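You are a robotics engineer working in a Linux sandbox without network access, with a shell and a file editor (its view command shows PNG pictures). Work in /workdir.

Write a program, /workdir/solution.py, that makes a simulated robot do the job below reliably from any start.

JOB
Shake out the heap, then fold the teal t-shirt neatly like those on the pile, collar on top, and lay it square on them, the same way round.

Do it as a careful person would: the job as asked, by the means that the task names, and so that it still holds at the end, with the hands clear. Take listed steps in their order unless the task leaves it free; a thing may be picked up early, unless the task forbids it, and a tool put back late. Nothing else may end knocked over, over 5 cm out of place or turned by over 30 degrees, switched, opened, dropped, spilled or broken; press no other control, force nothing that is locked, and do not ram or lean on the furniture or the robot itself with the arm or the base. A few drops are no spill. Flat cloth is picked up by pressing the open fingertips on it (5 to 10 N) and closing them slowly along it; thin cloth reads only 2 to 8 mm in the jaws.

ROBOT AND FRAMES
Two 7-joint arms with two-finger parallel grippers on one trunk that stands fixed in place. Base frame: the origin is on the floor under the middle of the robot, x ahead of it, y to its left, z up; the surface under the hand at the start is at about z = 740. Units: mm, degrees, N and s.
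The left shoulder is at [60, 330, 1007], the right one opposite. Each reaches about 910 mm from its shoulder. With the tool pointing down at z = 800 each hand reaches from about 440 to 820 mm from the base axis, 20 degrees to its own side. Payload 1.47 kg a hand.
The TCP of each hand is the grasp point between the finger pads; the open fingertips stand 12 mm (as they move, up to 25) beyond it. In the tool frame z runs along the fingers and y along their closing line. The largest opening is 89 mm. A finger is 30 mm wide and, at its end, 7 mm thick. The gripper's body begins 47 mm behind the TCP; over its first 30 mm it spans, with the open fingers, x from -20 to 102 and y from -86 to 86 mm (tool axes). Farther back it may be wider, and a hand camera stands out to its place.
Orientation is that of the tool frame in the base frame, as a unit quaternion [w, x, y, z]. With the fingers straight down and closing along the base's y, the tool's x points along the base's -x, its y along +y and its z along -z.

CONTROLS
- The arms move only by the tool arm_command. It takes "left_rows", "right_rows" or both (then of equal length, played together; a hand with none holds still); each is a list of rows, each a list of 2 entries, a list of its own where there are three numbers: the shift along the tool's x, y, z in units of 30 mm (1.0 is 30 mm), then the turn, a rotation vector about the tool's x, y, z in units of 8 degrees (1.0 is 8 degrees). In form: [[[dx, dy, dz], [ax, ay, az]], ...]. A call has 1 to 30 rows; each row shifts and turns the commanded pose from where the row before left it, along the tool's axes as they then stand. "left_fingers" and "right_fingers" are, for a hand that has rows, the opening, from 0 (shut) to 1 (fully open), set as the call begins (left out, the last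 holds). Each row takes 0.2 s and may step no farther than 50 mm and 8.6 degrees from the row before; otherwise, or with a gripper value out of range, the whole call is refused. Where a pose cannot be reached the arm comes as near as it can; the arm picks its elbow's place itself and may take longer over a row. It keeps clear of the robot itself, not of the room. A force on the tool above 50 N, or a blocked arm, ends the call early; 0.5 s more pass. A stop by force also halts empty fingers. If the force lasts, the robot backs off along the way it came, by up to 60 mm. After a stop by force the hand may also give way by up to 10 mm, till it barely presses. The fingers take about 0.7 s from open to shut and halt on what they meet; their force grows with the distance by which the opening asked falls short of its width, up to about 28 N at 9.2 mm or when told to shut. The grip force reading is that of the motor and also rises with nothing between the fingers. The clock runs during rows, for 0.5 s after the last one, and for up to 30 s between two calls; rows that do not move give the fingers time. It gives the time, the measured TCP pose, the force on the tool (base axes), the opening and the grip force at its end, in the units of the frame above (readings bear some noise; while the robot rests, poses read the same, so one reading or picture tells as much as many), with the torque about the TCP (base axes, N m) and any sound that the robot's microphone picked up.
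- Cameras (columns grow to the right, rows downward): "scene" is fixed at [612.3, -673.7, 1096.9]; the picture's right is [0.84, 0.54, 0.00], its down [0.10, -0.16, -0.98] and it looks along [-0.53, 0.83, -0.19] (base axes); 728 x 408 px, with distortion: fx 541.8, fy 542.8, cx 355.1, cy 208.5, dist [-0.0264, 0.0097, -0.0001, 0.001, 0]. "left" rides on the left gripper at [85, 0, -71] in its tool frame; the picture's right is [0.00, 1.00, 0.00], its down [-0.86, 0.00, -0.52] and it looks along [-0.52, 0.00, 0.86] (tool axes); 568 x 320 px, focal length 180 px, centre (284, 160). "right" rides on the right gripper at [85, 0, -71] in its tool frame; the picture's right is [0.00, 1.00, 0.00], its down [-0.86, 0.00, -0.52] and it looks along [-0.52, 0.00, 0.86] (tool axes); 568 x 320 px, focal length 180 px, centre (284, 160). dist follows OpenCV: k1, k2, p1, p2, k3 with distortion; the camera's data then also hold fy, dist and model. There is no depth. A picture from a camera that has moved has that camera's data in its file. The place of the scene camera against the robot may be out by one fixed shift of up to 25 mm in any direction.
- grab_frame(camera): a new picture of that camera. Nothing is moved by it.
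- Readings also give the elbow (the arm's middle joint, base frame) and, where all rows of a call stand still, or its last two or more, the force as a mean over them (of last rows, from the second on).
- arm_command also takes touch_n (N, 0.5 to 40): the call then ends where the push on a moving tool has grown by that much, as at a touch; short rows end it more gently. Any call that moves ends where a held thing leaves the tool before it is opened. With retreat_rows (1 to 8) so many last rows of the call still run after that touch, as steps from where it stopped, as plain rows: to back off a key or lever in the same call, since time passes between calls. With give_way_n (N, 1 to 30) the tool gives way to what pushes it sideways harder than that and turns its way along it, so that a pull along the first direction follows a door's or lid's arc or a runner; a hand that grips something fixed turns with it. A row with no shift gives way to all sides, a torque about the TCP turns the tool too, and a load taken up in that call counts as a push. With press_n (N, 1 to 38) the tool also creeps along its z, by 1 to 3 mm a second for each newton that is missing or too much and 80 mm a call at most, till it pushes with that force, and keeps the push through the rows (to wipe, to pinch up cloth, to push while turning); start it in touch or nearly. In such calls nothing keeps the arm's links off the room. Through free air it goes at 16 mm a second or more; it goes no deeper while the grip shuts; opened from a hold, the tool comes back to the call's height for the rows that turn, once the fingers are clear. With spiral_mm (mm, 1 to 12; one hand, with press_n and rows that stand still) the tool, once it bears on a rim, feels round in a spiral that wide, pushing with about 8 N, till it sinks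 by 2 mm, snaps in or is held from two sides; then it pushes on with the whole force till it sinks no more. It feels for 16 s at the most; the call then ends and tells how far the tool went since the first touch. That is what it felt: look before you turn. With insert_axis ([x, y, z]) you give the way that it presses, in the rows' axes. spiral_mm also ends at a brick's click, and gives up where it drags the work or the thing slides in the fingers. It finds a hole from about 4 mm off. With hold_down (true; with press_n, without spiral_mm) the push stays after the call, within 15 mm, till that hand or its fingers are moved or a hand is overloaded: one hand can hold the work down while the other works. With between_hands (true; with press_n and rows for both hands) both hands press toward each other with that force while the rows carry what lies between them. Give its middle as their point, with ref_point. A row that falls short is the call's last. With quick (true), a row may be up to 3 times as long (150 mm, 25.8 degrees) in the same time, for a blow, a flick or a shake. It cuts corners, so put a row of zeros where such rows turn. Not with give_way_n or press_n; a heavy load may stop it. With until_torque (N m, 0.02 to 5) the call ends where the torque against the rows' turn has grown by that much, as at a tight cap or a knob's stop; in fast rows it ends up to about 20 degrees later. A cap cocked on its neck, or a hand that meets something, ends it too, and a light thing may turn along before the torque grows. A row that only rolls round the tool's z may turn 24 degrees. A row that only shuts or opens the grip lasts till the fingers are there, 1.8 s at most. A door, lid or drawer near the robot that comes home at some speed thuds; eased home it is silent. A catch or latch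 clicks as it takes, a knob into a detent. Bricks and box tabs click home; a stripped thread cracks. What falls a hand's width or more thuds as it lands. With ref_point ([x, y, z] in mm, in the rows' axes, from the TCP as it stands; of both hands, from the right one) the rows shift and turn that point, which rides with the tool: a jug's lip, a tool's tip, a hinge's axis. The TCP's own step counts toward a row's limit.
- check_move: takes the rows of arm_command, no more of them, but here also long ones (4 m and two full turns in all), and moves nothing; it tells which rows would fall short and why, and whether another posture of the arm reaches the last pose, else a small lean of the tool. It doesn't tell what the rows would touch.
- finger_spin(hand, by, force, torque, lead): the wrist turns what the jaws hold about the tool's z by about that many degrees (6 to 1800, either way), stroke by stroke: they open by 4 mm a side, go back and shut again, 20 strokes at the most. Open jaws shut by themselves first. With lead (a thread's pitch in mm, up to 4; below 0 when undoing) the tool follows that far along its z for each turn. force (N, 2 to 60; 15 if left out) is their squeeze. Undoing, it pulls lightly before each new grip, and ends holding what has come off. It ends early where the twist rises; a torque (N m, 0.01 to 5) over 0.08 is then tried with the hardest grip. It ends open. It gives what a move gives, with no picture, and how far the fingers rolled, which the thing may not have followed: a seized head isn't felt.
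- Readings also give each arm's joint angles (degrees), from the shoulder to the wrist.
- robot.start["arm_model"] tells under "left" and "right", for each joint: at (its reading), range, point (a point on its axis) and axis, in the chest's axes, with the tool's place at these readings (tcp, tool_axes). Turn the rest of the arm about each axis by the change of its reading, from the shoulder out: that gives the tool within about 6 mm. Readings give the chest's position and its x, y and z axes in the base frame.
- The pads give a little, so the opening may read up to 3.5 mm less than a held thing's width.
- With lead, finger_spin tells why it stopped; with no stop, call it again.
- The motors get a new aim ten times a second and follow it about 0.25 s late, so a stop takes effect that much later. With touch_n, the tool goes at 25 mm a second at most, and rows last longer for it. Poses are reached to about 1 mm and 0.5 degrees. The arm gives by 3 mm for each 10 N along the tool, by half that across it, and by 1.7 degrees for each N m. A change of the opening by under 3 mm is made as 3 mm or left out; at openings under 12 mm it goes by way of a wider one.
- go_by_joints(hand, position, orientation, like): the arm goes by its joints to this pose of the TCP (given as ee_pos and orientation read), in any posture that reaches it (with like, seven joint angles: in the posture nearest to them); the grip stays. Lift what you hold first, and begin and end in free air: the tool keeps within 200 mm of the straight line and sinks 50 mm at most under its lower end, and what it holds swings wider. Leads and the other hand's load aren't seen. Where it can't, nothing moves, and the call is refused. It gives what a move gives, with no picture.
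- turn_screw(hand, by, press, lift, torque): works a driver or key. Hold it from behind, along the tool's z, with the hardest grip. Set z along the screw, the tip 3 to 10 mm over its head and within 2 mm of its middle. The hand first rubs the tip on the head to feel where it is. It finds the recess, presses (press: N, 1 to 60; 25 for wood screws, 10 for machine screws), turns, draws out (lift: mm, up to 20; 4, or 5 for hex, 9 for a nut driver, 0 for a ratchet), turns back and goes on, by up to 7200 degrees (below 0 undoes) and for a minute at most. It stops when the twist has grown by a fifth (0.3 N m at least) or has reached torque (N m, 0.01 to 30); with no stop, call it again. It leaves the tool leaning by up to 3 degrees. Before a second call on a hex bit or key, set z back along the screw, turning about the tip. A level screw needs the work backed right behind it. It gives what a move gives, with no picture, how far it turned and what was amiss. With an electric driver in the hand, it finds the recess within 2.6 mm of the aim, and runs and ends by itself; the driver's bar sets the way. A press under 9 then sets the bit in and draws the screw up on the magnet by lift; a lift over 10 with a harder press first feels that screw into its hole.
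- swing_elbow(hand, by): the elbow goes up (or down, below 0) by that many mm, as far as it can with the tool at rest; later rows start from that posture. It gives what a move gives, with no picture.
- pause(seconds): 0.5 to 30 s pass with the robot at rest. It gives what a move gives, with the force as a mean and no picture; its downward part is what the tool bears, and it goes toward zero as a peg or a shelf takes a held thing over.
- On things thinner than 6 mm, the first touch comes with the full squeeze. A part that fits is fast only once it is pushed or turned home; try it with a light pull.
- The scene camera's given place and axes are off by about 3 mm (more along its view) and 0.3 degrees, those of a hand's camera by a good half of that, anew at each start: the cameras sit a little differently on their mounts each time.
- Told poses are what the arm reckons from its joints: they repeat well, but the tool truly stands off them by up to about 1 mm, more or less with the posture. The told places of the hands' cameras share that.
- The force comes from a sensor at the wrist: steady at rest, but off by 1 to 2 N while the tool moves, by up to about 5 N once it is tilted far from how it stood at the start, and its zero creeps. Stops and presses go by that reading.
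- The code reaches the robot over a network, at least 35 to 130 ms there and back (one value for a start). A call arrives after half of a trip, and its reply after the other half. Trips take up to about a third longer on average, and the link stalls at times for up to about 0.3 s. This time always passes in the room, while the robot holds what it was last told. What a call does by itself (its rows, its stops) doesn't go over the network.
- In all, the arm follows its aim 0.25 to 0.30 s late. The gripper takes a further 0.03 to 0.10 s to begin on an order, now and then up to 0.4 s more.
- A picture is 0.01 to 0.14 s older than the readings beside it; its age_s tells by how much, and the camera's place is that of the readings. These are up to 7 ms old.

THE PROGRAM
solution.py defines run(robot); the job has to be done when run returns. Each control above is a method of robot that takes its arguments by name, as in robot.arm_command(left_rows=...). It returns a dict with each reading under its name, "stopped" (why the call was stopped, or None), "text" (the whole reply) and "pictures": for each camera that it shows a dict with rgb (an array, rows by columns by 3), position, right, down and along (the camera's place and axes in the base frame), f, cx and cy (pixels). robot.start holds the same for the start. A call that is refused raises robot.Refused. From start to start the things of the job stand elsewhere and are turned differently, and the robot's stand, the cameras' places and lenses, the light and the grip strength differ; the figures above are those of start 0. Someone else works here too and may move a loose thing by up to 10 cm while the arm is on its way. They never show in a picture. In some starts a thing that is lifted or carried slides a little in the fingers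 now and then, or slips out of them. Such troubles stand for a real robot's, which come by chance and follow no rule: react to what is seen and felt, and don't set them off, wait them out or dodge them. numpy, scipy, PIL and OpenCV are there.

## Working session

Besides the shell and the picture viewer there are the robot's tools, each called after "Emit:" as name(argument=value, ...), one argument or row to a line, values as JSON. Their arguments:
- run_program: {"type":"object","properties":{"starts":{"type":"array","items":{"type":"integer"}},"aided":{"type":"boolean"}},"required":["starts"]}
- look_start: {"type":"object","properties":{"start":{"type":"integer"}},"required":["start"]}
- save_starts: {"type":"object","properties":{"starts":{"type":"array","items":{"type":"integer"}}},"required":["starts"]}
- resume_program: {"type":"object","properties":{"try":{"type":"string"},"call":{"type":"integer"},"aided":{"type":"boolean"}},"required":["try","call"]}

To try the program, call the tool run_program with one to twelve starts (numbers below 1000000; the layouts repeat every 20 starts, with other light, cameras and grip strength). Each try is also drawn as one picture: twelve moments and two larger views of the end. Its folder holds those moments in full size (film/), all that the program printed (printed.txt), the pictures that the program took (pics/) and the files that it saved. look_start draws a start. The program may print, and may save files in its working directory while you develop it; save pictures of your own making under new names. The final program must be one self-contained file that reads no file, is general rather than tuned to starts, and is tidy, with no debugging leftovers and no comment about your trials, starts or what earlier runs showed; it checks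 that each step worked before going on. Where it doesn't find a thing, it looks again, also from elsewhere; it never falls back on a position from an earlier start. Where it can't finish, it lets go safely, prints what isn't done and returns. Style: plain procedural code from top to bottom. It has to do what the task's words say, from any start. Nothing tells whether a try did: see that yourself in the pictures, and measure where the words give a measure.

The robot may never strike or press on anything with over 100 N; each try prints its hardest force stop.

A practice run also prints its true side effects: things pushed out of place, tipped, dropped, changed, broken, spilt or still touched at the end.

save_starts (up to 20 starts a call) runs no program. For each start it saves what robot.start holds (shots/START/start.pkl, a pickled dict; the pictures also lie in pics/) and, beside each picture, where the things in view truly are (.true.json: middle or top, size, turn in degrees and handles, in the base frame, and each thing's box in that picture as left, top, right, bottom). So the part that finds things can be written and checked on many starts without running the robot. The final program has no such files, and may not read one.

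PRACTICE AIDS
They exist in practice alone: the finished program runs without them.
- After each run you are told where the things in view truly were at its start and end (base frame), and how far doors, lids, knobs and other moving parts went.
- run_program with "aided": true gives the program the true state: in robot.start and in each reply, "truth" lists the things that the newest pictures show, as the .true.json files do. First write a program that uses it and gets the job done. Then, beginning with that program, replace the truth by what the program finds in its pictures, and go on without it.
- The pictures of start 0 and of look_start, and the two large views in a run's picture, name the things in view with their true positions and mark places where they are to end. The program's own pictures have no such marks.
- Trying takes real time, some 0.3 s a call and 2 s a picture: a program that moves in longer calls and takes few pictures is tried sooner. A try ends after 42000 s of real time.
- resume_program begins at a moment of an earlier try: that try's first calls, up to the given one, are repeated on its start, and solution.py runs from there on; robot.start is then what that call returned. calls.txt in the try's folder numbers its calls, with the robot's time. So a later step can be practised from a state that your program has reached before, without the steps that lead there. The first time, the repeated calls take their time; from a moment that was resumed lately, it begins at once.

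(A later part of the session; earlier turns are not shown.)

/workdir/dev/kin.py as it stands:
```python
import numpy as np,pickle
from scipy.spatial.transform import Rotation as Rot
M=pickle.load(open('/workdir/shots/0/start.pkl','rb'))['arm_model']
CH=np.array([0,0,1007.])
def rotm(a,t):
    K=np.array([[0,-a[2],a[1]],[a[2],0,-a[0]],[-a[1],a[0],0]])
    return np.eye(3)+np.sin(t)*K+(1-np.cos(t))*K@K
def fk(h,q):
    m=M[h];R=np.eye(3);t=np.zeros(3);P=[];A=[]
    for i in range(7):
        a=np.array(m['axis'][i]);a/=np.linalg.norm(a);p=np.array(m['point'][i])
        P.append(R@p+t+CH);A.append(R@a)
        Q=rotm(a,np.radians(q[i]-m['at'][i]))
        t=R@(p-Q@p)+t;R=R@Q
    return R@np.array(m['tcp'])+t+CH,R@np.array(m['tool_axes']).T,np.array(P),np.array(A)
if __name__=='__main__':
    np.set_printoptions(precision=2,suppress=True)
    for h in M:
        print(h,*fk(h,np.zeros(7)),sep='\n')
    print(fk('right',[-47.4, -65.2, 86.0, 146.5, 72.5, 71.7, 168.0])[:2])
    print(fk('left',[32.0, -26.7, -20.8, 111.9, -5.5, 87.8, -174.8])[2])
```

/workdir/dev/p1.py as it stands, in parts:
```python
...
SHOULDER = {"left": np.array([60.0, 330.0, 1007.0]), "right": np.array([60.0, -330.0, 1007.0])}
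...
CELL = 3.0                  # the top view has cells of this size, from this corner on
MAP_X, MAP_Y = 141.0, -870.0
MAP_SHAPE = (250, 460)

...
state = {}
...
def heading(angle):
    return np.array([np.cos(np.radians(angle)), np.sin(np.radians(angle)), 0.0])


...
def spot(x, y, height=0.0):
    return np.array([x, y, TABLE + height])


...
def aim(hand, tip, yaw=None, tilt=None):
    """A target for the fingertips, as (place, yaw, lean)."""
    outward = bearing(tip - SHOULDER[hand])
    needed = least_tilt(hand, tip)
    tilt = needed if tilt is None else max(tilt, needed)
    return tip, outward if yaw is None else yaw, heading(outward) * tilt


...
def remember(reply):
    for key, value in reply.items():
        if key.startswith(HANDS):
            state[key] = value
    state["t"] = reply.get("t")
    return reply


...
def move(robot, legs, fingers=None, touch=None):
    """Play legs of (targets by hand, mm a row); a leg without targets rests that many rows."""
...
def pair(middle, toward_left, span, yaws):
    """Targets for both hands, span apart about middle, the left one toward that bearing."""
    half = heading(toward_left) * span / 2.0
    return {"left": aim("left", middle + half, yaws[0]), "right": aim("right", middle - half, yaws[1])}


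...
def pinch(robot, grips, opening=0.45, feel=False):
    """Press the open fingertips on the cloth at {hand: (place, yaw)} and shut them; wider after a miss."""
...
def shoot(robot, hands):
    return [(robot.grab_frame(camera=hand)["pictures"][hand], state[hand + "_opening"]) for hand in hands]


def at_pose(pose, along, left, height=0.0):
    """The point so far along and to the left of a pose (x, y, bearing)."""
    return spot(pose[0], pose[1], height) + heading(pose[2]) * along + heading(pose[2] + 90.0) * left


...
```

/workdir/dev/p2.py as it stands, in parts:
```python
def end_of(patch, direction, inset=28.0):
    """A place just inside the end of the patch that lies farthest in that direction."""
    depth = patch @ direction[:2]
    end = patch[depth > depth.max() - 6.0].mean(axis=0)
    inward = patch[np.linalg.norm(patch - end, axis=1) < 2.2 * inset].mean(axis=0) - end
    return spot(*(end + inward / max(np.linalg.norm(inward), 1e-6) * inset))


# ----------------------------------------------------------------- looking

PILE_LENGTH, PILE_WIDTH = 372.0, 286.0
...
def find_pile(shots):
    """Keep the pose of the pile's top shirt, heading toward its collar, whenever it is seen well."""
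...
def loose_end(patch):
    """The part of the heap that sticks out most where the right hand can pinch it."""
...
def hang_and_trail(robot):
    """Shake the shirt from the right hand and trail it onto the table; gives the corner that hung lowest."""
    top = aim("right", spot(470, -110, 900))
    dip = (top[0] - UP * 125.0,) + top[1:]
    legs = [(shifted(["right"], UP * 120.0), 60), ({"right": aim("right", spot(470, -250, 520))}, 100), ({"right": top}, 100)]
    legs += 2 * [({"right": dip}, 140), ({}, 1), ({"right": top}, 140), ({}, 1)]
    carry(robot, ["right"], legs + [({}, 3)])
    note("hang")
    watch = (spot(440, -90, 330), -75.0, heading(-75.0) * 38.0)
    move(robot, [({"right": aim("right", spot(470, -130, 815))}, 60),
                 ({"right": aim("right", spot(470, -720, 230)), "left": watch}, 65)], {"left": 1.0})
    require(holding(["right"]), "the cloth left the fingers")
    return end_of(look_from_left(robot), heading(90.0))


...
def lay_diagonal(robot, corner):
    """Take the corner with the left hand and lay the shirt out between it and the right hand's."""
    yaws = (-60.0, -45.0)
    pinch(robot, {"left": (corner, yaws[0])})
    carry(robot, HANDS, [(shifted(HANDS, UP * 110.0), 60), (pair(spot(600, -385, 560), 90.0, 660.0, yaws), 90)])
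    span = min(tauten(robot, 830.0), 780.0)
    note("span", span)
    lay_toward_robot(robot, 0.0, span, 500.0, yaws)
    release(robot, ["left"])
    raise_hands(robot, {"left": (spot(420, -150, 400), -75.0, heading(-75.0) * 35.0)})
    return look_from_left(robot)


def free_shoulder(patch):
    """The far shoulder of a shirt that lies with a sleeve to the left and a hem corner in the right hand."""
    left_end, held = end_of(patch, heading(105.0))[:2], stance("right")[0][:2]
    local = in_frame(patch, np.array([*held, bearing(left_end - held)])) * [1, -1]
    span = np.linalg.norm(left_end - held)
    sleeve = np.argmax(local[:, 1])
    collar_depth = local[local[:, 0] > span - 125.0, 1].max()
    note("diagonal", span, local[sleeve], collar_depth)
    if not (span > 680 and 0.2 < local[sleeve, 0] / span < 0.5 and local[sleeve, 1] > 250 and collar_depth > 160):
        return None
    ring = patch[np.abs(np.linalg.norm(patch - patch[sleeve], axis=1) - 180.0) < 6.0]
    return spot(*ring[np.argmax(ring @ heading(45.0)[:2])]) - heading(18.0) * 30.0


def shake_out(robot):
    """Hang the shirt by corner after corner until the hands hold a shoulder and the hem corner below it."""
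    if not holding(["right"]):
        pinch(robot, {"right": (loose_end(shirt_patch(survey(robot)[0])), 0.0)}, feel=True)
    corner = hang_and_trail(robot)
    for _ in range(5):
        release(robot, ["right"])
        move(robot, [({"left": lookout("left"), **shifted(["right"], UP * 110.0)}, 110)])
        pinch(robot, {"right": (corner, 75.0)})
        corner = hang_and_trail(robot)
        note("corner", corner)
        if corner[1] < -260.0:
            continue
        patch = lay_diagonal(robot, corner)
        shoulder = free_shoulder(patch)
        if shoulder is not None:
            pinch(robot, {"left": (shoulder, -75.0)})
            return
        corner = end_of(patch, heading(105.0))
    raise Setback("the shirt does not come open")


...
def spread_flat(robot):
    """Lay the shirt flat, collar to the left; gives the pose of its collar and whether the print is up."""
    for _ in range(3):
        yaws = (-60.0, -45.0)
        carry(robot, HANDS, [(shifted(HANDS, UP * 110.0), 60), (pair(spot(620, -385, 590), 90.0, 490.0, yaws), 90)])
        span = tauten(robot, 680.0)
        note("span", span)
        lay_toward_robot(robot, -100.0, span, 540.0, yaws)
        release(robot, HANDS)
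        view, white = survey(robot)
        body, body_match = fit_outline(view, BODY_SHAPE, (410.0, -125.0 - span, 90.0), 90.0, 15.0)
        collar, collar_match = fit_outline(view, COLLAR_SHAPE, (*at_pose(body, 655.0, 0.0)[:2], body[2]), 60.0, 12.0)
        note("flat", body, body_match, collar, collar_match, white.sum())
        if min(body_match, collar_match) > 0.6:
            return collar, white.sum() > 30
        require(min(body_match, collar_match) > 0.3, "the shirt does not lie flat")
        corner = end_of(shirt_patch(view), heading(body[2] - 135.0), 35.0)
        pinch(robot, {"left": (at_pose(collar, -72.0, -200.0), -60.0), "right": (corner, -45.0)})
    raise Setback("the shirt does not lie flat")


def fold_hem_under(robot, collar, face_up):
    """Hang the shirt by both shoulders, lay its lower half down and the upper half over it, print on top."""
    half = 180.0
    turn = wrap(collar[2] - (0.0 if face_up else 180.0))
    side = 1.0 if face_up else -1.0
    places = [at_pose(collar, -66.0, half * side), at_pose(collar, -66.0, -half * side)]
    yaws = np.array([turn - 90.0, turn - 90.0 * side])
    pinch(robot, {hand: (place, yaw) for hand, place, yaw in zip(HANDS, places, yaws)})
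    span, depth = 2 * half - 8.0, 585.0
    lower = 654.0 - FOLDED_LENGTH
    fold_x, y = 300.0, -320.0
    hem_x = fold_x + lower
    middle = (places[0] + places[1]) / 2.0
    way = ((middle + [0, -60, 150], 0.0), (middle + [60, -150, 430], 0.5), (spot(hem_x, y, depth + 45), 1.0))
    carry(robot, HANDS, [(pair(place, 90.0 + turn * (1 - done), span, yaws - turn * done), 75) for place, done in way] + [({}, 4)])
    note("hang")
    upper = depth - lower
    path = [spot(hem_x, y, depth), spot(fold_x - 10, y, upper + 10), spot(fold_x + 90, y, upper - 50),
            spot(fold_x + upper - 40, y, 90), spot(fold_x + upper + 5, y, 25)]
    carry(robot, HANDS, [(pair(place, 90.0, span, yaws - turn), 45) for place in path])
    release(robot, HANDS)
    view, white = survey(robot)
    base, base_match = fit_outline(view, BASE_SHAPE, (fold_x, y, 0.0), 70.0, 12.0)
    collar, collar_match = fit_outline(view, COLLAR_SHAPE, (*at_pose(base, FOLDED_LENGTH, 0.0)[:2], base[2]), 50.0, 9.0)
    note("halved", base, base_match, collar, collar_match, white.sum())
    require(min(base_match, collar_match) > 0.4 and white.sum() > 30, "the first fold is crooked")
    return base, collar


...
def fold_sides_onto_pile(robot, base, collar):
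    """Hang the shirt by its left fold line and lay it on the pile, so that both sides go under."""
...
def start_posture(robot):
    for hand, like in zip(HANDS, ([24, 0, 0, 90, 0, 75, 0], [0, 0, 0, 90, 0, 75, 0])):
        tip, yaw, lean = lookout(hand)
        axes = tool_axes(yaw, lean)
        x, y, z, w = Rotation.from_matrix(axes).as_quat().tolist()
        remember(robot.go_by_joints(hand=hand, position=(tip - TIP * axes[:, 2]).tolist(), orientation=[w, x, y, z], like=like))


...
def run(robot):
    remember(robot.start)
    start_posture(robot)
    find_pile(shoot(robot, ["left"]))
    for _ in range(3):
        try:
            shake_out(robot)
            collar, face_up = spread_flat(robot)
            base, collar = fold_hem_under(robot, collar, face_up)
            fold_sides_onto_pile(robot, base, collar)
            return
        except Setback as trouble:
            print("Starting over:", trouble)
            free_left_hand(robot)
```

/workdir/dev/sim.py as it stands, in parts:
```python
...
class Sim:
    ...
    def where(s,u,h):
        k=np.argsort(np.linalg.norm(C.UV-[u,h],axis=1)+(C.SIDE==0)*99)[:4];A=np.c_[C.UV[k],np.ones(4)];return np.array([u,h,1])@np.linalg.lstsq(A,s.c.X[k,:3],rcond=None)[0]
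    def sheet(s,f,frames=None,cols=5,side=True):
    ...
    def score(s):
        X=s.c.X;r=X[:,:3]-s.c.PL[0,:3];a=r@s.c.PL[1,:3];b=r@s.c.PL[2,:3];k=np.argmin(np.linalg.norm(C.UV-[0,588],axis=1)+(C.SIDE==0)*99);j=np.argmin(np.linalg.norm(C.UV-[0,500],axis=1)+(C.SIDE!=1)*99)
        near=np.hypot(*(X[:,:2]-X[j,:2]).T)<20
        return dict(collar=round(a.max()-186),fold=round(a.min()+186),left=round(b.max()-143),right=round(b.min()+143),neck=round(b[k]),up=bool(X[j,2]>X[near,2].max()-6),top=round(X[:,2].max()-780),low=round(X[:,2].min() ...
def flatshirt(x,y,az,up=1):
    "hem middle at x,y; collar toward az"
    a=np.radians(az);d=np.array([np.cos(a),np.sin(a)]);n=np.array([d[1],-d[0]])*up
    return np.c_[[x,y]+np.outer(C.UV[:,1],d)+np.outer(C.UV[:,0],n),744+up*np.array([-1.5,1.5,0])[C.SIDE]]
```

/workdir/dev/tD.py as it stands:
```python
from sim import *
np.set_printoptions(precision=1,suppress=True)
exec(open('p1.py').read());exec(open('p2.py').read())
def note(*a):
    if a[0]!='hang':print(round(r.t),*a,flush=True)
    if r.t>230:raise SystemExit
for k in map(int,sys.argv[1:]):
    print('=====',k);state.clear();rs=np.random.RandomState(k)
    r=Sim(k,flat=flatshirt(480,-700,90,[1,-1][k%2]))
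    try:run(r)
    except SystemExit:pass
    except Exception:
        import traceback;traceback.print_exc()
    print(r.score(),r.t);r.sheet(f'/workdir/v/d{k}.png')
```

View /workdir/v/a.png

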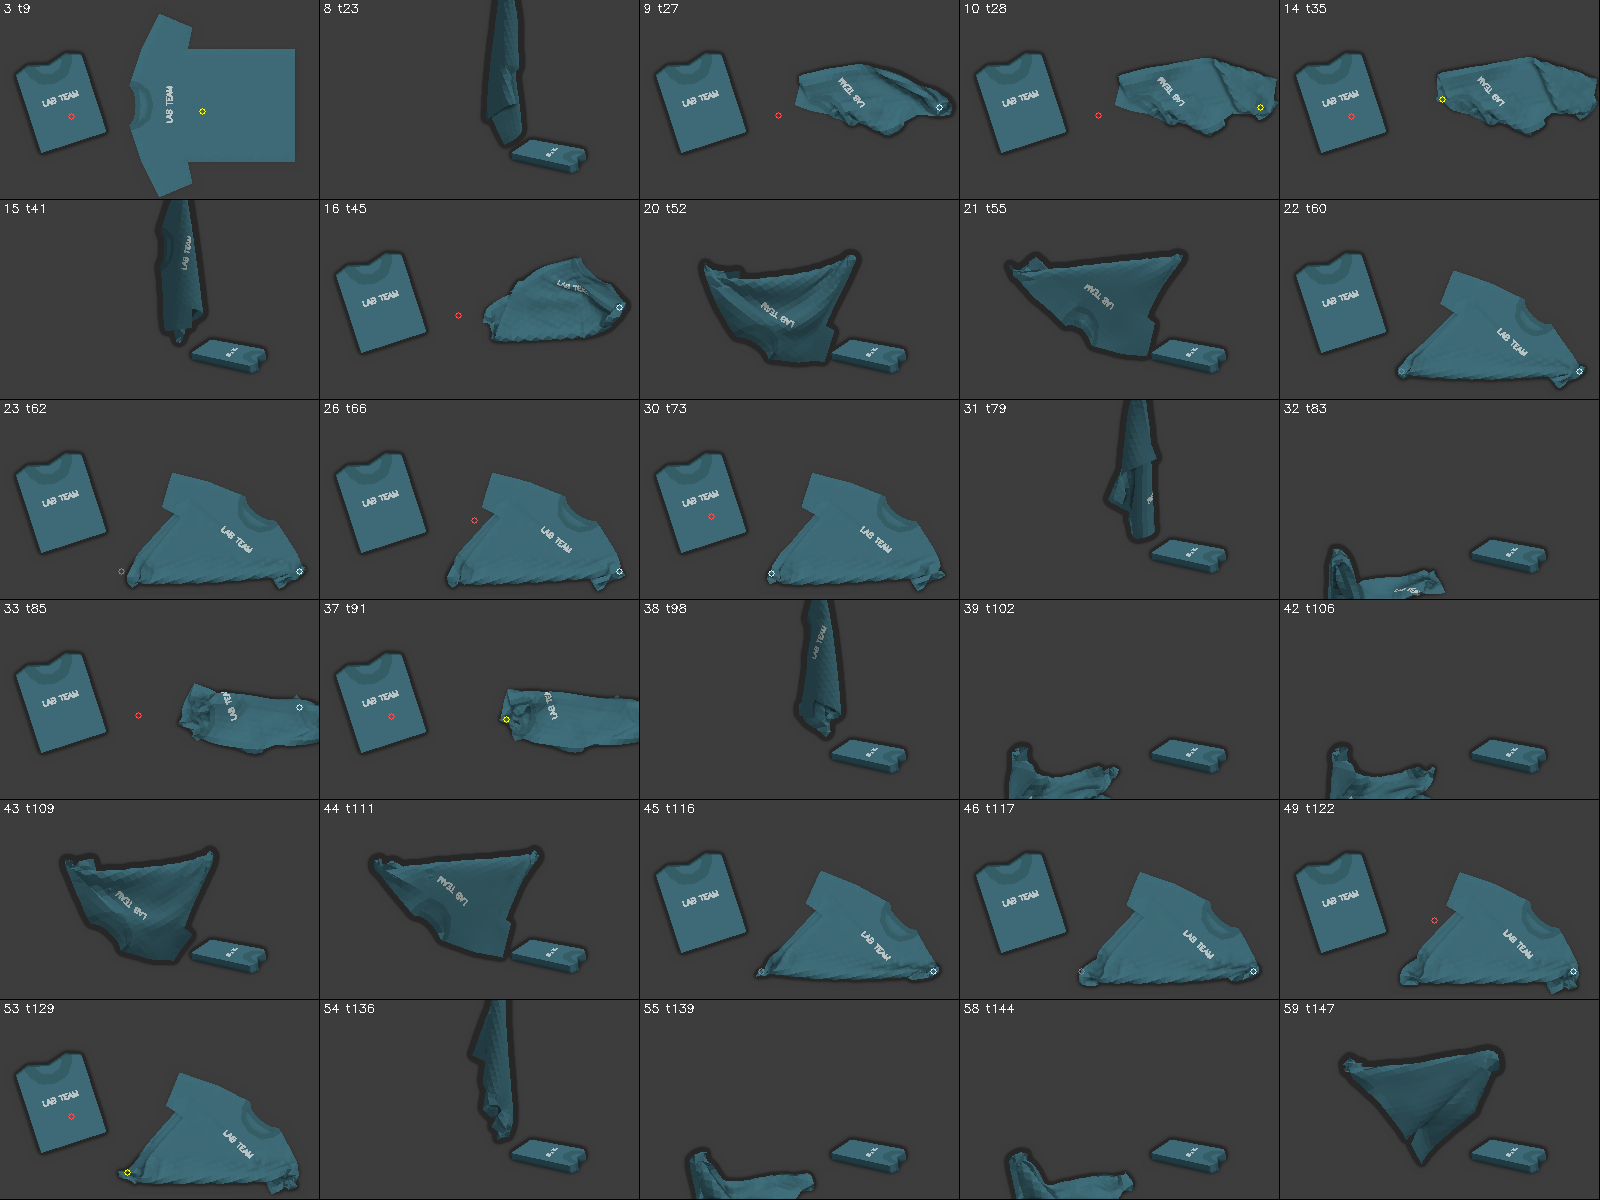

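```bash
cd /workdir/dev; python - <<'E'
s=open('p2.py').read()
s=s.replace('''    top = aim("right", spot(470, -110, 900))''','''    top = aim("right", spot(430, -70, 900))''')
s=s.replace('''spot(470, -250, 520))}, 100)''','''spot(450, -230, 520))}, 100)''')
s=s.replace('''    watch = (spot(440, -90, 330), -75.0, heading(-75.0) * 38.0)
    move(robot, [({"right": aim("right", spot(470, -130, 815))}, 60),
                 ({"right": aim("right", spot(470, -720, 230)), "left": watch}, 65)], {"left": 1.0})
''','''    watch = (spot(400, -110, 330), -80.0, heading(-80.0) * 38.0)
    move(robot, [({"right": aim("right", spot(430, -90, 820))}, 60), ({"right": aim("right", spot(430, -420, 620))}, 65),
                 ({"right": aim("right", spot(430, -720, 270)), "left": watch}, 70)], {"left": 1.0})
''')
s=s.replace("corner[1] < -260.0","corner[1] < -340.0").replace("span > 680 and","span > 640 and")
s=s.replace("pair(spot(600, -385, 560), 90.0, 660.0, yaws)","pair(spot(600, -385, 560), 90.0, 620.0, yaws)")
open('p2.py','w').write(s)
s=open('tD.py').read()
s=s.replace("    try:run(r)","    le=loose_end\n    def loose_end(p):return end_of(p,heading([160,20][k//2%2])) if r.t<15 else le(p)\n    try:run(r)").replace("    print(r.score()","    loose_end=le;print(r.score()").replace("r.t>230","r.t>190").replace("flatshirt(480,-700","flatshirt(520,-700")
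open('tD.py','w').write(s)
E
(python tD.py 0 2 > /tmp/o0 2>&1 & python tD.py 1 3 > /tmp/o1 2>&1; wait); cut -c1-200 /tmp/o0 /tmp/o1
```

```text
===== 0
7 pile [507.7 242.6  18. ] 0.9680116772651672
10 pile [507.7 242.6  18. ] 0.9669715166091919
   !! call 7 right pinch layers [0, 2, 1, 2]
   pinch right layers [0, 2, 1, 2] uv [-326.  530.]
   pinch right layers [1, 1, 2, 2] uv [197.  28.]
45 corner [ 451.1 -285.9  740. ]
   pinch left layers [2, 6, 2, 2] uv [[-330, 510], [-300, 480], [-300, 570], [-270, 540], [-240, 540], [-240, 570], [-210, 540], [-210, 570]]
   !! call 21 right short 11
55 span 704.5187020182793
65 diagonal 668.8817768956633 [327.7 405.6] 269.3546360302962
   pinch left layers [2, 2, 2, 2] uv [165. 601.]
75 span 592.4971846814087
   !! call 31 {'left j6': -4} {'left': [70.0, 16.0, 1.0, 130.0, -0.0, 34.0, 11.0], 'right': [-59.0, 5.0, -7.0, 146.0, 1.0, 29.0, -22.0]}
86 pile [507.7 242.6  18. ] 0.968075156211853
86 flat [ 312.  -691.5   90. ] 0.8019397854804993 [328.  -48.5  90.8] 0.81977379322052 0
   pinch left layers [2, 2, 2, 2] uv [-190.  597.]
   !! call 37 right pinch layers [0, 0, 0, 0]
   !! call 40 right pinch layers [0, 0, 0, 0]
Starting over: the fingers caught no cloth
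111 pile [507.7 242.6  18. ] 0.9704548120498657
   pinch right layers [3, 4, 5, 3] uv [[-210, 0], [-210, 30], [-210, 90], [-180, 30], [-180, 60], [-180, 90], [-150, 30]]
   pinch right layers [2, 2, 2, 2] uv [308. 541.]
146 corner [ 449.1 -374.1  740. ]
   pinch right layers [2, 2, 2, 2] uv [-299.  443.]
165 corner [ 434.  -350.4  740. ]
   pinch right layers [2, 2, 2, 2] uv [305. 470.]
183 corner [ 358.7 -410.6  740. ]
   pinch right layers [3, 1, 2, 2] uv [[-180, 0], [-150, 30], [-150, 60], [-120, 0], [-120, 30], [-90, 0], [-90, 30]]
{'collar': -279, 'fold': -98, 'left': -337, 'right': -240, 'neck': -334, 'up': False, 'top': 883, 'low': 169} 197.38000000002722
===== 2
7 pile [526.8 201.2   8.2] 0.9673924446105957
10 pile [526.8 201.2   8.2] 0.966461718082428
   !! call 5 {'right wall': -10} {'right': [13.0, 62.0, 5.0, 51.0, -9.0, 55.0, 19.0]}
   !! call 6 {'right wall': -9} {'right': [14.0, 66.0, 3.0, 51.0, -8.0, 51.0, 19.0]}
   pinch right layers [2, 2, 2, 2] uv [280. 555.]
   !! call 7 {'right wall': -9} {'right': [14.0, 66.0, 3.0, 51.0, -7.0, 51.0, 19.0]}
   !! call 8 {'right wall': -10} {'right': [19.0, -15.0, 10.0, 61.0, 9.0, 50.0, -4.0]}
   pinch right layers [1, 1, 2, 1] uv [-191.   23.]
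46 corner [ 351.  -257.4  740. ]
   pinch left layers [2, 2, 2, 2] uv [335. 531.]
   !! call 21 right short 11
57 span 760.5711334787512
   !! call 22 {'right j6': -3} {'left': [56.0, 2.0, 9.0, 149.0, -1.0, 28.0, 6.0], 'right': [-63.0, 14.0, -6.0, 133.0, 3.0, 33.0, -27.0]}
67 diagonal 685.5210761788882 [265.7 434.4] 252.09003727722842
   !! call 28 left pinch layers [2, 0, 2, 0]
   pinch left layers [2, 0, 2, 0] uv [-158.  608.]
77 span 606.4390530147024
   !! call 31 {'left j6': -4} {'left': [71.0, 16.0, -0.0, 130.0, 0.0, 34.0, 10.0], 'right': [-61.0, 7.0, -7.0, 143.0, 2.0, 30.0, -23.0]}
88 pile [526.8 199.2   8.2] 0.9657846689224243
88 flat [ 318.  -701.4   89.2] 0.9350456595420837 [344.6 -56.5  88.5] 0.8082157373428345 270
   !! call 37 left pinch layers [0, 0, 0, 0]
   pinch right layers [2, 2, 2, 2] uv [190. 592.]
   !! call 40 left pinch layers [0, 0, 0, 0]
Starting over: the fingers caught no cloth
   pinch right layers [4, 6, 4, 4] uv [[-360, 540], [-330, 510], [-330, 540], [-300, 510], [0, 30], [30, 0], [30, 30], [90, 0], [90, 30]]
131 corner [ 357.  -473.8  740. ]
   pinch right layers [4, 4, 2, 2] uv [[300, 480], [300, 510], [300, 540], [330, 480], [330, 510], [330, 540], [330, 570]]
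149 corner [ 456.4 -386.8  740. ]
   pinch right layers [4, 2, 2, 3] uv [[-330, 540], [-300, 510], [-240, 30], [-210, 90], [-180, 30], [-180, 90], [-150, 60], [-120, 30], [-90, 30]]
168 corner [ 435.9 -474.4  740. ]
   pinch right layers [2, 4, 4, 4] uv [[240, 540], [240, 570], [270, 510], [270, 540], [270, 570], [300, 540], [330, 510], [330, 540]]
186 corner [ 383.3 -396.2  740. ]
   pinch right layers [5, 3, 3, 4] uv [[-120, 0], [-30, 30], [-30, 60], [0, 90], [30, 30], [30, 60], [60, 30], [60, 60], [120, 30], [120, 60]]
{'collar': -245, 'fold': -62, 'left': -311, 'right': -232, 'neck': -209, 'up': False, 'top': 909, 'low': 251} 200.70000000002892
===== 1
7 pile [486.  238.3   0. ] 0.9538761973381042
10 pile [486.  238.3   0. ] 0.950661838054657
   !! call 7 right pinch layers [0, 2, 1, 2]
   pinch right layers [0, 2, 1, 2] uv [326. 529.]
   pinch right layers [2, 2, 4, 1] uv [[-240, 60], [-210, 30], [-210, 60], [-180, 30], [-180, 60], [-120, 0]]
45 corner [ 372.5 -310.9  740. ]
   pinch left layers [2, 4, 2, 2] uv [[120, 630], [120, 660], [150, 570], [150, 600], [150, 630], [180, 570], [180, 600]]
   !! call 21 right short 11
54 span 651.597939926869
64 diagonal 627.7972953935586 [354.  330.1] 226.02927626350476
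   pinch right layers [4, 4, 3, 3] uv [[60, 630], [60, 660], [90, 630], [120, 630], [240, 540], [240, 570], [270, 510], [270, 540]]
83 corner [ 345.8 -398.6  740. ]
   pinch right layers [4, 2, 3, 4] uv [[-240, 60], [-210, 60], [-210, 90], [-180, 0], [-180, 30], [-180, 60], [-180, 90], [-150, 30], [-150, 60], [-120, 0], [-120, 90]]
101 corner [ 447.  -419.8  740. ]
   pinch right layers [2, 2, 2, 2] uv [-177.  602.]
119 corner [ 399.5 -416.2  740. ]
   pinch right layers [2, 2, 2, 1] uv [-8. 28.]
138 corner [ 362.  -384.1  740. ]
Starting over: the shirt does not come open
   pinch right layers [2, 1, 2, 2] uv [ 92. 617.]
172 corner [ 375.1 -395.3  740. ]
   pinch right layers [1, 2, 2, 2] uv [-157.   57.]
191 corner [ 401.2 -437.4  740. ]
{'collar': -117, 'fold': -31, 'left': -787, 'right': -859, 'neck': -732, 'up': False, 'top': 283, 'low': -38} 190.56000000002373
===== 3
7 pile [489.1 260.7  15.8] 0.9510355591773987
10 pile [489.1 260.7  15.8] 0.9512298703193665
   !! call 5 {'right wall': -10} {'right': [13.0, 62.0, 5.0, 51.0, -9.0, 55.0, 19.0]}
   !! call 6 {'right wall': -9} {'right': [14.0, 66.0, 3.0, 51.0, -8.0, 51.0, 19.0]}
   pinch right layers [2, 2, 2, 2] uv [-280.  555.]
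   !! call 7 {'right wall': -9} {'right': [14.0, 66.0, 3.0, 51.0, -7.0, 51.0, 19.0]}
   !! call 8 {'right wall': -10} {'right': [19.0, -15.0, 10.0, 61.0, 9.0, 50.0, -4.0]}
   pinch right layers [1, 1, 2, 1] uv [192.  25.]
46 corner [ 341.1 -275.7  740. ]
   pinch left layers [2, 2, 2, 2] uv [-338.  535.]
   !! call 21 right short 11
57 span 769.4837685901822
   !! call 22 {'right j6': -6} {'left': [56.0, 2.0, 9.0, 149.0, -1.0, 28.0, 6.0], 'right': [-64.0, 15.0, -6.0, 131.0, 3.0, 34.0, -27.0]}
67 diagonal 686.4225870962913 [244.9 440.8] 258.0136991931932
   !! call 28 left pinch layers [2, 0, 2, 0]
   pinch left layers [2, 0, 2, 0] uv [180. 599.]
77 span 593.5959948882203
   !! call 31 {'left j6': -4} {'left': [72.0, 16.0, -1.0, 130.0, 1.0, 34.0, 10.0], 'right': [-59.0, 5.0, -7.0, 146.0, 1.0, 29.0, -22.0]}
88 pile [489.1 260.7  15.8] 0.9512020349502563
88 flat [ 320.  -682.6   87.8] 0.7684959173202515 [363.7 -58.1  89.2] 0.7054647207260132 0
   pinch left layers [2, 2, 2, 2] uv [-182.  600.]
   !! call 37 right pinch layers [0, 0, 0, 4]
   !! call 40 right pinch layers [0, 0, 2, 4]
Starting over: the fingers caught no cloth
113 pile [489.1 260.7  15.8] 0.9511592388153076
   !! call 50 right pinch layers [0, 3, 0, 2]
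   pinch right layers [0, 3, 0, 2] uv [[-150, 630], [-120, 630], [-90, 630], [-30, 630]]
   pinch right layers [2, 2, 2, 2] uv [147.  25.]
148 corner [ 365.  -284.5  740. ]
   pinch left layers [1, 2, 2, 2] uv [-334.  533.]
   !! call 64 right short 11
159 span 729.6596251826719
169 diagonal 639.6981674351051 [223.  257.9] 224.95583788023328
   pinch right layers [2, 2, 2, 2] uv [-272.  567.]
187 corner [ 398.  -257.8  740. ]
   pinch left layers [2, 2, 6, 4] uv [[150, 30], [180, 0], [180, 30], [180, 60], [210, 0], [210, 60], [240, 60]]
   !! call 80 right short 11
197 span 704.6188878277441
{'collar': -149, 'fold': -13, 'left': -409, 'right': -865, 'neck': -849, 'up': False, 'top': 561, 'low': 251} 196.7600000000269
```

```bash
cd /workdir/dev; python - <<'E'
s=open('p2.py').read()
s=s.replace("spot(430, -420, 620)","spot(430, -390, 620)").replace("if corner[1] < -340.0:",'if np.linalg.norm((corner - SHOULDER["left"])[:2]) > 810.0:')
s=s.replace("pair(spot(600, -385, 560), 90.0, 620.0, yaws)","pair(spot(560, -370, 560), 90.0, 620.0, yaws)").replace("795","775")
s=s.replace("- 180.0) < 6.0","- 150.0) < 6.0")
s=s.replace("return collar, white.sum() > 30","return view, collar, white.sum() > 30")
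s=s.replace("def fold_hem_under(robot, collar, face_up):","def fold_hem_under(robot, view, collar, face_up):")
s=s.replace('''    half = 180.0
    turn''','''    halves = [min(185.0, extent(view, at_pose(collar, -66.0, 0.0), heading(collar[2] + side)) - 24.0) for side in (90.0, -90.0)]
    note("halves", halves)
    turn''')
s=s.replace('''    places = [at_pose(collar, -66.0, half * side), at_pose(collar, -66.0, -half * side)]
''','''    places = [at_pose(collar, -66.0, halves[0]), at_pose(collar, -66.0, -halves[1])][::side]
''').replace("side = 1.0 if face_up else -1.0","side = 1 if face_up else -1")
s=s.replace("2 * half - 8.0, 585.0","sum(halves) - 8.0, 585.0")
s=s.replace('''            collar, face_up = spread_flat(robot)
            base, collar = fold_hem_under(robot, collar, face_up)
''','''            base, collar = fold_hem_under(robot, *spread_flat(robot))
''')
s=s.replace('''# ----------------------------------------------------------------- looking
''','''def extent(view, place, direction):
    """How far from place the cloth goes on in that direction."""
    steps = np.arange(0.0, 600.0, CELL)
    cells = ((place[:2] + np.outer(steps, direction[:2]) - [MAP_X, MAP_Y]) / CELL).astype(np.float32)
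    values = cv2.remap(view, cells[None, :, 1], cells[None, :, 0], cv2.INTER_NEAREST)[0]
    return float(steps[np.argmax(values <= 0)])


# ----------------------------------------------------------------- looking
''')
open('p2.py','w').write(s)
s=open('p1.py').read()
s=s.replace("MAP_X, MAP_Y = 141.0, -870.0","MAP_X, MAP_Y = 111.0, -870.0").replace("MAP_SHAPE = (250, 460)","MAP_SHAPE = (260, 460)")
open('p1.py','w').write(s)
E
cat > tE.py <<'E'
from sim import *
np.set_printoptions(precision=1,suppress=True)
exec(open('p1.py').read());exec(open('p2.py').read())
def note(*a):
    if a[0]!='hang':print(round(r.t),*a,flush=True)
for k in map(int,sys.argv[1:]):
    print('=====',k);state.clear();up=[1,-1][k%2];sd=[1,-1][k//2%2]
    r=Sim(k,flat=flatshirt(480,-700,90,up))
    try:
        remember(r.start);start_posture(r);find_pile(shoot(r,['left']))
        pinch(r,{'right':(spot(*r.where(205*sd,22)[:2]),0)});c=hang_and_trail(r);patch=lay_diagonal(r,c);pinch(r,{'left':(free_shoulder(patch),-75)})
        a=spread_flat(r);pickle.dump((r,dict(state),a),open(f'/tmp/flat{k}.pkl','wb'))
        b=fold_hem_under(r,*a);pickle.dump((r,dict(state),b),open(f'/tmp/half{k}.pkl','wb'))
        fold_sides_onto_pile(r,*b)
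    except Exception:
        import traceback;traceback.print_exc()
    print(r.score(),r.t);r.sheet(f'/workdir/v/d{k}.png',cols=6)
E
(python tE.py 0 2 > /tmp/o0 2>&1 & python tE.py 1 3 > /tmp/o1 2>&1; wait); cut -c1-200 /tmp/o0 /tmp/o1 | grep -v pile
```

```text
===== 0
   pinch right layers [2, 2, 2, 2] uv [205.  22.]
   pinch left layers [2, 4, 4, 4] uv [[-330, 540], [-300, 540], [-240, 570], [-240, 600], [-210, 570], [-210, 630]]
   !! call 12 right short 9
33 span 727.5622981600467
44 diagonal 692.2080008279582 [328.5 405.4] 252.72488015214282
   pinch left layers [2, 2, 2, 2] uv [202. 592.]
54 span 585.5902500999782
64 flat [ 368.  -688.6   91.5] 0.940190851688385 [380.9 -57.8  79.5] 0.7415062785148621 0
64 halves [162.0, 185.0]
   pinch left layers [4, 4, 4, 6] uv [[-360, 510], [-330, 480], [-330, 510], [-300, 480], [-210, 510], [-210, 600], [-210, 630], [-180, 540], [-180, 570], [-180, 600], [-180, 630]]
   !! call 28 right pinch layers [0, 2, 2, 2]
   pinch right layers [0, 2, 2, 2] uv [167. 604.]
84 halved [ 338. -280.   -3.] 0.726614773273468 [ 707.5 -332.9   -1.5] 0.6194183230400085 441
   !! call 34 {'arm-arm': -16} {'left': [45.0, 64.0, -1.0, 51.0, -7.0, 55.0, 37.0], 'right': [33.0, 3.0, -2.0, 148.0, 0.0, 29.0, -137.0]}
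   !! call 35 {'arm-arm': -13} {'left': [46.0, 66.0, -1.0, 51.0, -7.0, 53.0, 37.0], 'right': [32.0, 7.0, -1.0, 149.0, 0.0, 24.0, -137.0]}
   pinch left layers [2, 6, 2, 2] uv [[-300, 420], [-180, 510], [-180, 570], [-150, 510], [-150, 540], [-120, 510], [-120, 540]]
   pinch right layers [4, 4, 4, 4] uv [[-180, 240], [-180, 270], [-150, 150], [-150, 180], [-150, 240], [-120, 180], [-120, 210], [-120, 240], [-120, 270]]
   !! call 36 {'arm-arm': -12} {'left': [46.0, 66.0, -1.0, 51.0, -7.0, 53.0, 37.0], 'right': [32.0, 7.0, -1.0, 149.0, 0.0, 24.0, -137.0]}
   !! call 37 {'arm-arm': -12} {'left': [42.0, 21.0, 2.0, 61.0, -1.0, 40.0, 32.0], 'right': [29.0, -5.0, 2.0, 61.0, 0.0, 117.0, -137.0]}
   !! call 38 {'arm-arm': -3} {'left': [12.0, 1.0, -8.0, 62.0, -9.0, 93.0, 20.0], 'right': [58.0, 12.0, 8.0, 61.0, -3.0, 64.0, -132.0]}
   !! call 39 {'arm-arm': -3, 'right j6': -5} {'left': [8.0, 16.0, -7.0, 120.0, -17.0, 46.0, 31.0], 'right': [66.0, 33.0, -1.0, 116.0, -3.0, -11.0, -129.0]}
   !! call 41 {'right j6': -5} {'left': [13.0, 21.0, 3.0, 81.0, -1.0, 77.0, 34.0], 'right': [49.0, 2.0, 3.0, 111.0, -0.0, 53.0, -146.0]}
{'collar': 31, 'fold': -55, 'left': 64, 'right': -19, 'neck': -12, 'up': True, 'top': 66, 'low': -38} 108.6399999999956
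===== 2
   pinch right layers [2, 2, 2, 2] uv [-205.   22.]
   pinch left layers [4, 4, 4, 4] uv [[210, 600], [210, 630], [240, 600], [300, 510], [300, 540], [300, 570], [330, 540]]
   !! call 12 right short 9
33 span 719.5854973037077
43 diagonal 679.4702820625689 [325.3 398.3] 241.30357370392193
   pinch left layers [2, 2, 2, 2] uv [-200.  593.]
53 span 581.4881551918475
64 flat [ 330.  -692.5   89.2] 0.7499898076057434 [374.6 -61.5  81.8] 0.8437248468399048 342
64 halves [177.0, 185.0]
   !! call 28 left pinch layers [0, 2, 2, 2]
   pinch left layers [0, 2, 2, 2] uv [-185.  598.]
   !! call 28 right pinch layers [0, 4, 2, 5]
   pinch right layers [0, 4, 2, 5] uv [[180, 570], [180, 600], [270, 540], [300, 480], [300, 510], [330, 480], [330, 510], [330, 540], [360, 510]]
83 halved [ 316.  -314.    -3.8] 0.7165210843086243 [ 671.2 -315.7    5.2] 0.6804922819137573 369
   pinch left layers [2, 2, 6, 10] uv [[-240, 30], [-210, 30], [-180, 30], [-150, 0], [-150, 30], [-150, 60], [-150, 90], [-150, 540], [-150, 570], [-120, 540]]
   pinch right layers [4, 4, 4, 4] uv [[-180, 270], [-180, 300], [-180, 330], [-180, 360], [-150, 330], [-150, 360], [-120, 240], [-120, 270], [-120, 300], [-120, 330], [-120, 360]]
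   !! call 39 {'right j6': -5} {'left': [9.0, 16.0, -6.0, 120.0, -1.0, 45.0, 12.0], 'right': [63.0, 33.0, -0.0, 114.0, -3.0, -7.0, -122.0]}
   !! call 41 {'right j6': -6} {'left': [19.0, 20.0, 4.0, 84.0, -1.0, 77.0, 32.0], 'right': [48.0, 1.0, 3.0, 112.0, -0.0, 56.0, -137.0]}
{'collar': -11, 'fold': 0, 'left': 60, 'right': -18, 'neck': 49, 'up': True, 'top': 68, 'low': -38} 107.33999999999585
===== 1
   pinch right layers [2, 2, 2, 2] uv [205.  22.]
   pinch left layers [2, 4, 2, 4] uv [[-330, 510], [-330, 540], [-330, 570], [-300, 540], [-120, 660], [-90, 630], [-90, 660]]
   !! call 12 right short 9
33 span 703.4965221510902
43 diagonal 663.2517188343829 [406.7 314.5] 180.92315450858456
Traceback (most recent call last):
  File "/workdir/dev/tE.py", line 11, in <module>
    pinch(r,{'right':(spot(*r.where(205*sd,22)[:2]),0)});c=hang_and_trail(r);patch=lay_diagonal(r,c);pinch(r,{'left':(free_shoulder(patch),-75)})
                                                                                                     ~~~~~^^^^^^^^^^^^^^^^^^^^^^^^^^^^^^^^^^^^^^^
  File "<string>", line 192, in pinch
  File "<string>", line 180, in pinch_target
  File "<string>", line 55, in least_tilt
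TypeError: unsupported operand type(s) for -: 'NoneType' and 'float'
{'collar': -124, 'fold': -110, 'left': -390, 'right': -810, 'neck': -375, 'up': False, 'top': 14, 'low': -38} 43.0600000000012
===== 3
   pinch right layers [2, 2, 2, 2] uv [-205.   22.]
   pinch left layers [2, 2, 4, 4] uv [[270, 540], [270, 570], [300, 540], [330, 510], [330, 540], [360, 540]]
   !! call 12 right short 9
33 span 746.5865494302689
44 diagonal 710.4898419271384 [286.5 434.7] 226.3560955432188
   pinch left layers [2, 1, 2, 1] uv [-198.  592.]
54 span 583.5861580211613
64 flat [ 360.  -690.6   91.5] 0.9533313512802124 [372.9 -41.8  87.8] 0.9160378575325012 371
64 halves [168.0, 185.0]
   !! call 28 left pinch layers [0, 2, 4, 4]
   pinch left layers [0, 2, 4, 4] uv [[-240, 600], [-210, 600], [-180, 570], [-150, 570], [-150, 630]]
   pinch right layers [2, 2, 2, 2] uv [189. 595.]
83 halved [ 306.  -320.     1.5] 0.9138767123222351 [ 655.9 -342.5  -10.5] 0.5740143656730652 393
   pinch left layers [4, 4, 3, 2] uv [[-240, 600], [-150, 570], [-120, 0], [-120, 570]]
   pinch right layers [4, 4, 4, 4] uv [[-180, 240], [-180, 270], [-180, 300], [-150, 210], [-150, 240], [-150, 300], [-150, 330], [-120, 210], [-120, 240], [-120, 270], [-120, 300], [-120, 330]]
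   !! call 38 {'arm-arm': -19} {'left': [13.0, 1.0, -9.0, 63.0, -14.0, 93.0, 17.0], 'right': [60.0, 14.0, 8.0, 61.0, -3.0, 61.0, -128.0]}
   !! call 39 {'arm-arm': -20, 'right j6': -4} {'left': [8.0, 16.0, -8.0, 121.0, -22.0, 46.0, 32.0], 'right': [68.0, 36.0, -0.0, 112.0, -2.0, -10.0, -125.0]}
   !! call 41 {'right j6': -4} {'left': [12.0, 18.0, 2.0, 86.0, -1.0, 76.0, 30.0], 'right': [53.0, 0.0, 2.0, 114.0, -0.0, 48.0, -140.0]}
{'collar': 4, 'fold': 11, 'left': 161, 'right': -24, 'neck': -1, 'up': False, 'top': 48, 'low': -38} 108.0999999999957
```

```bash
cd /workdir/v; python -c "
import cv2,numpy as np
ims=[cv2.imread(f'd{k}.png') for k in (2,3)];print([i.shape for i in ims]);cv2.imwrite('a.png',np.vstack([i[200:] for i in ims]))"
```

```text
[(800, 1920, 3), (800, 1920, 3)]
```

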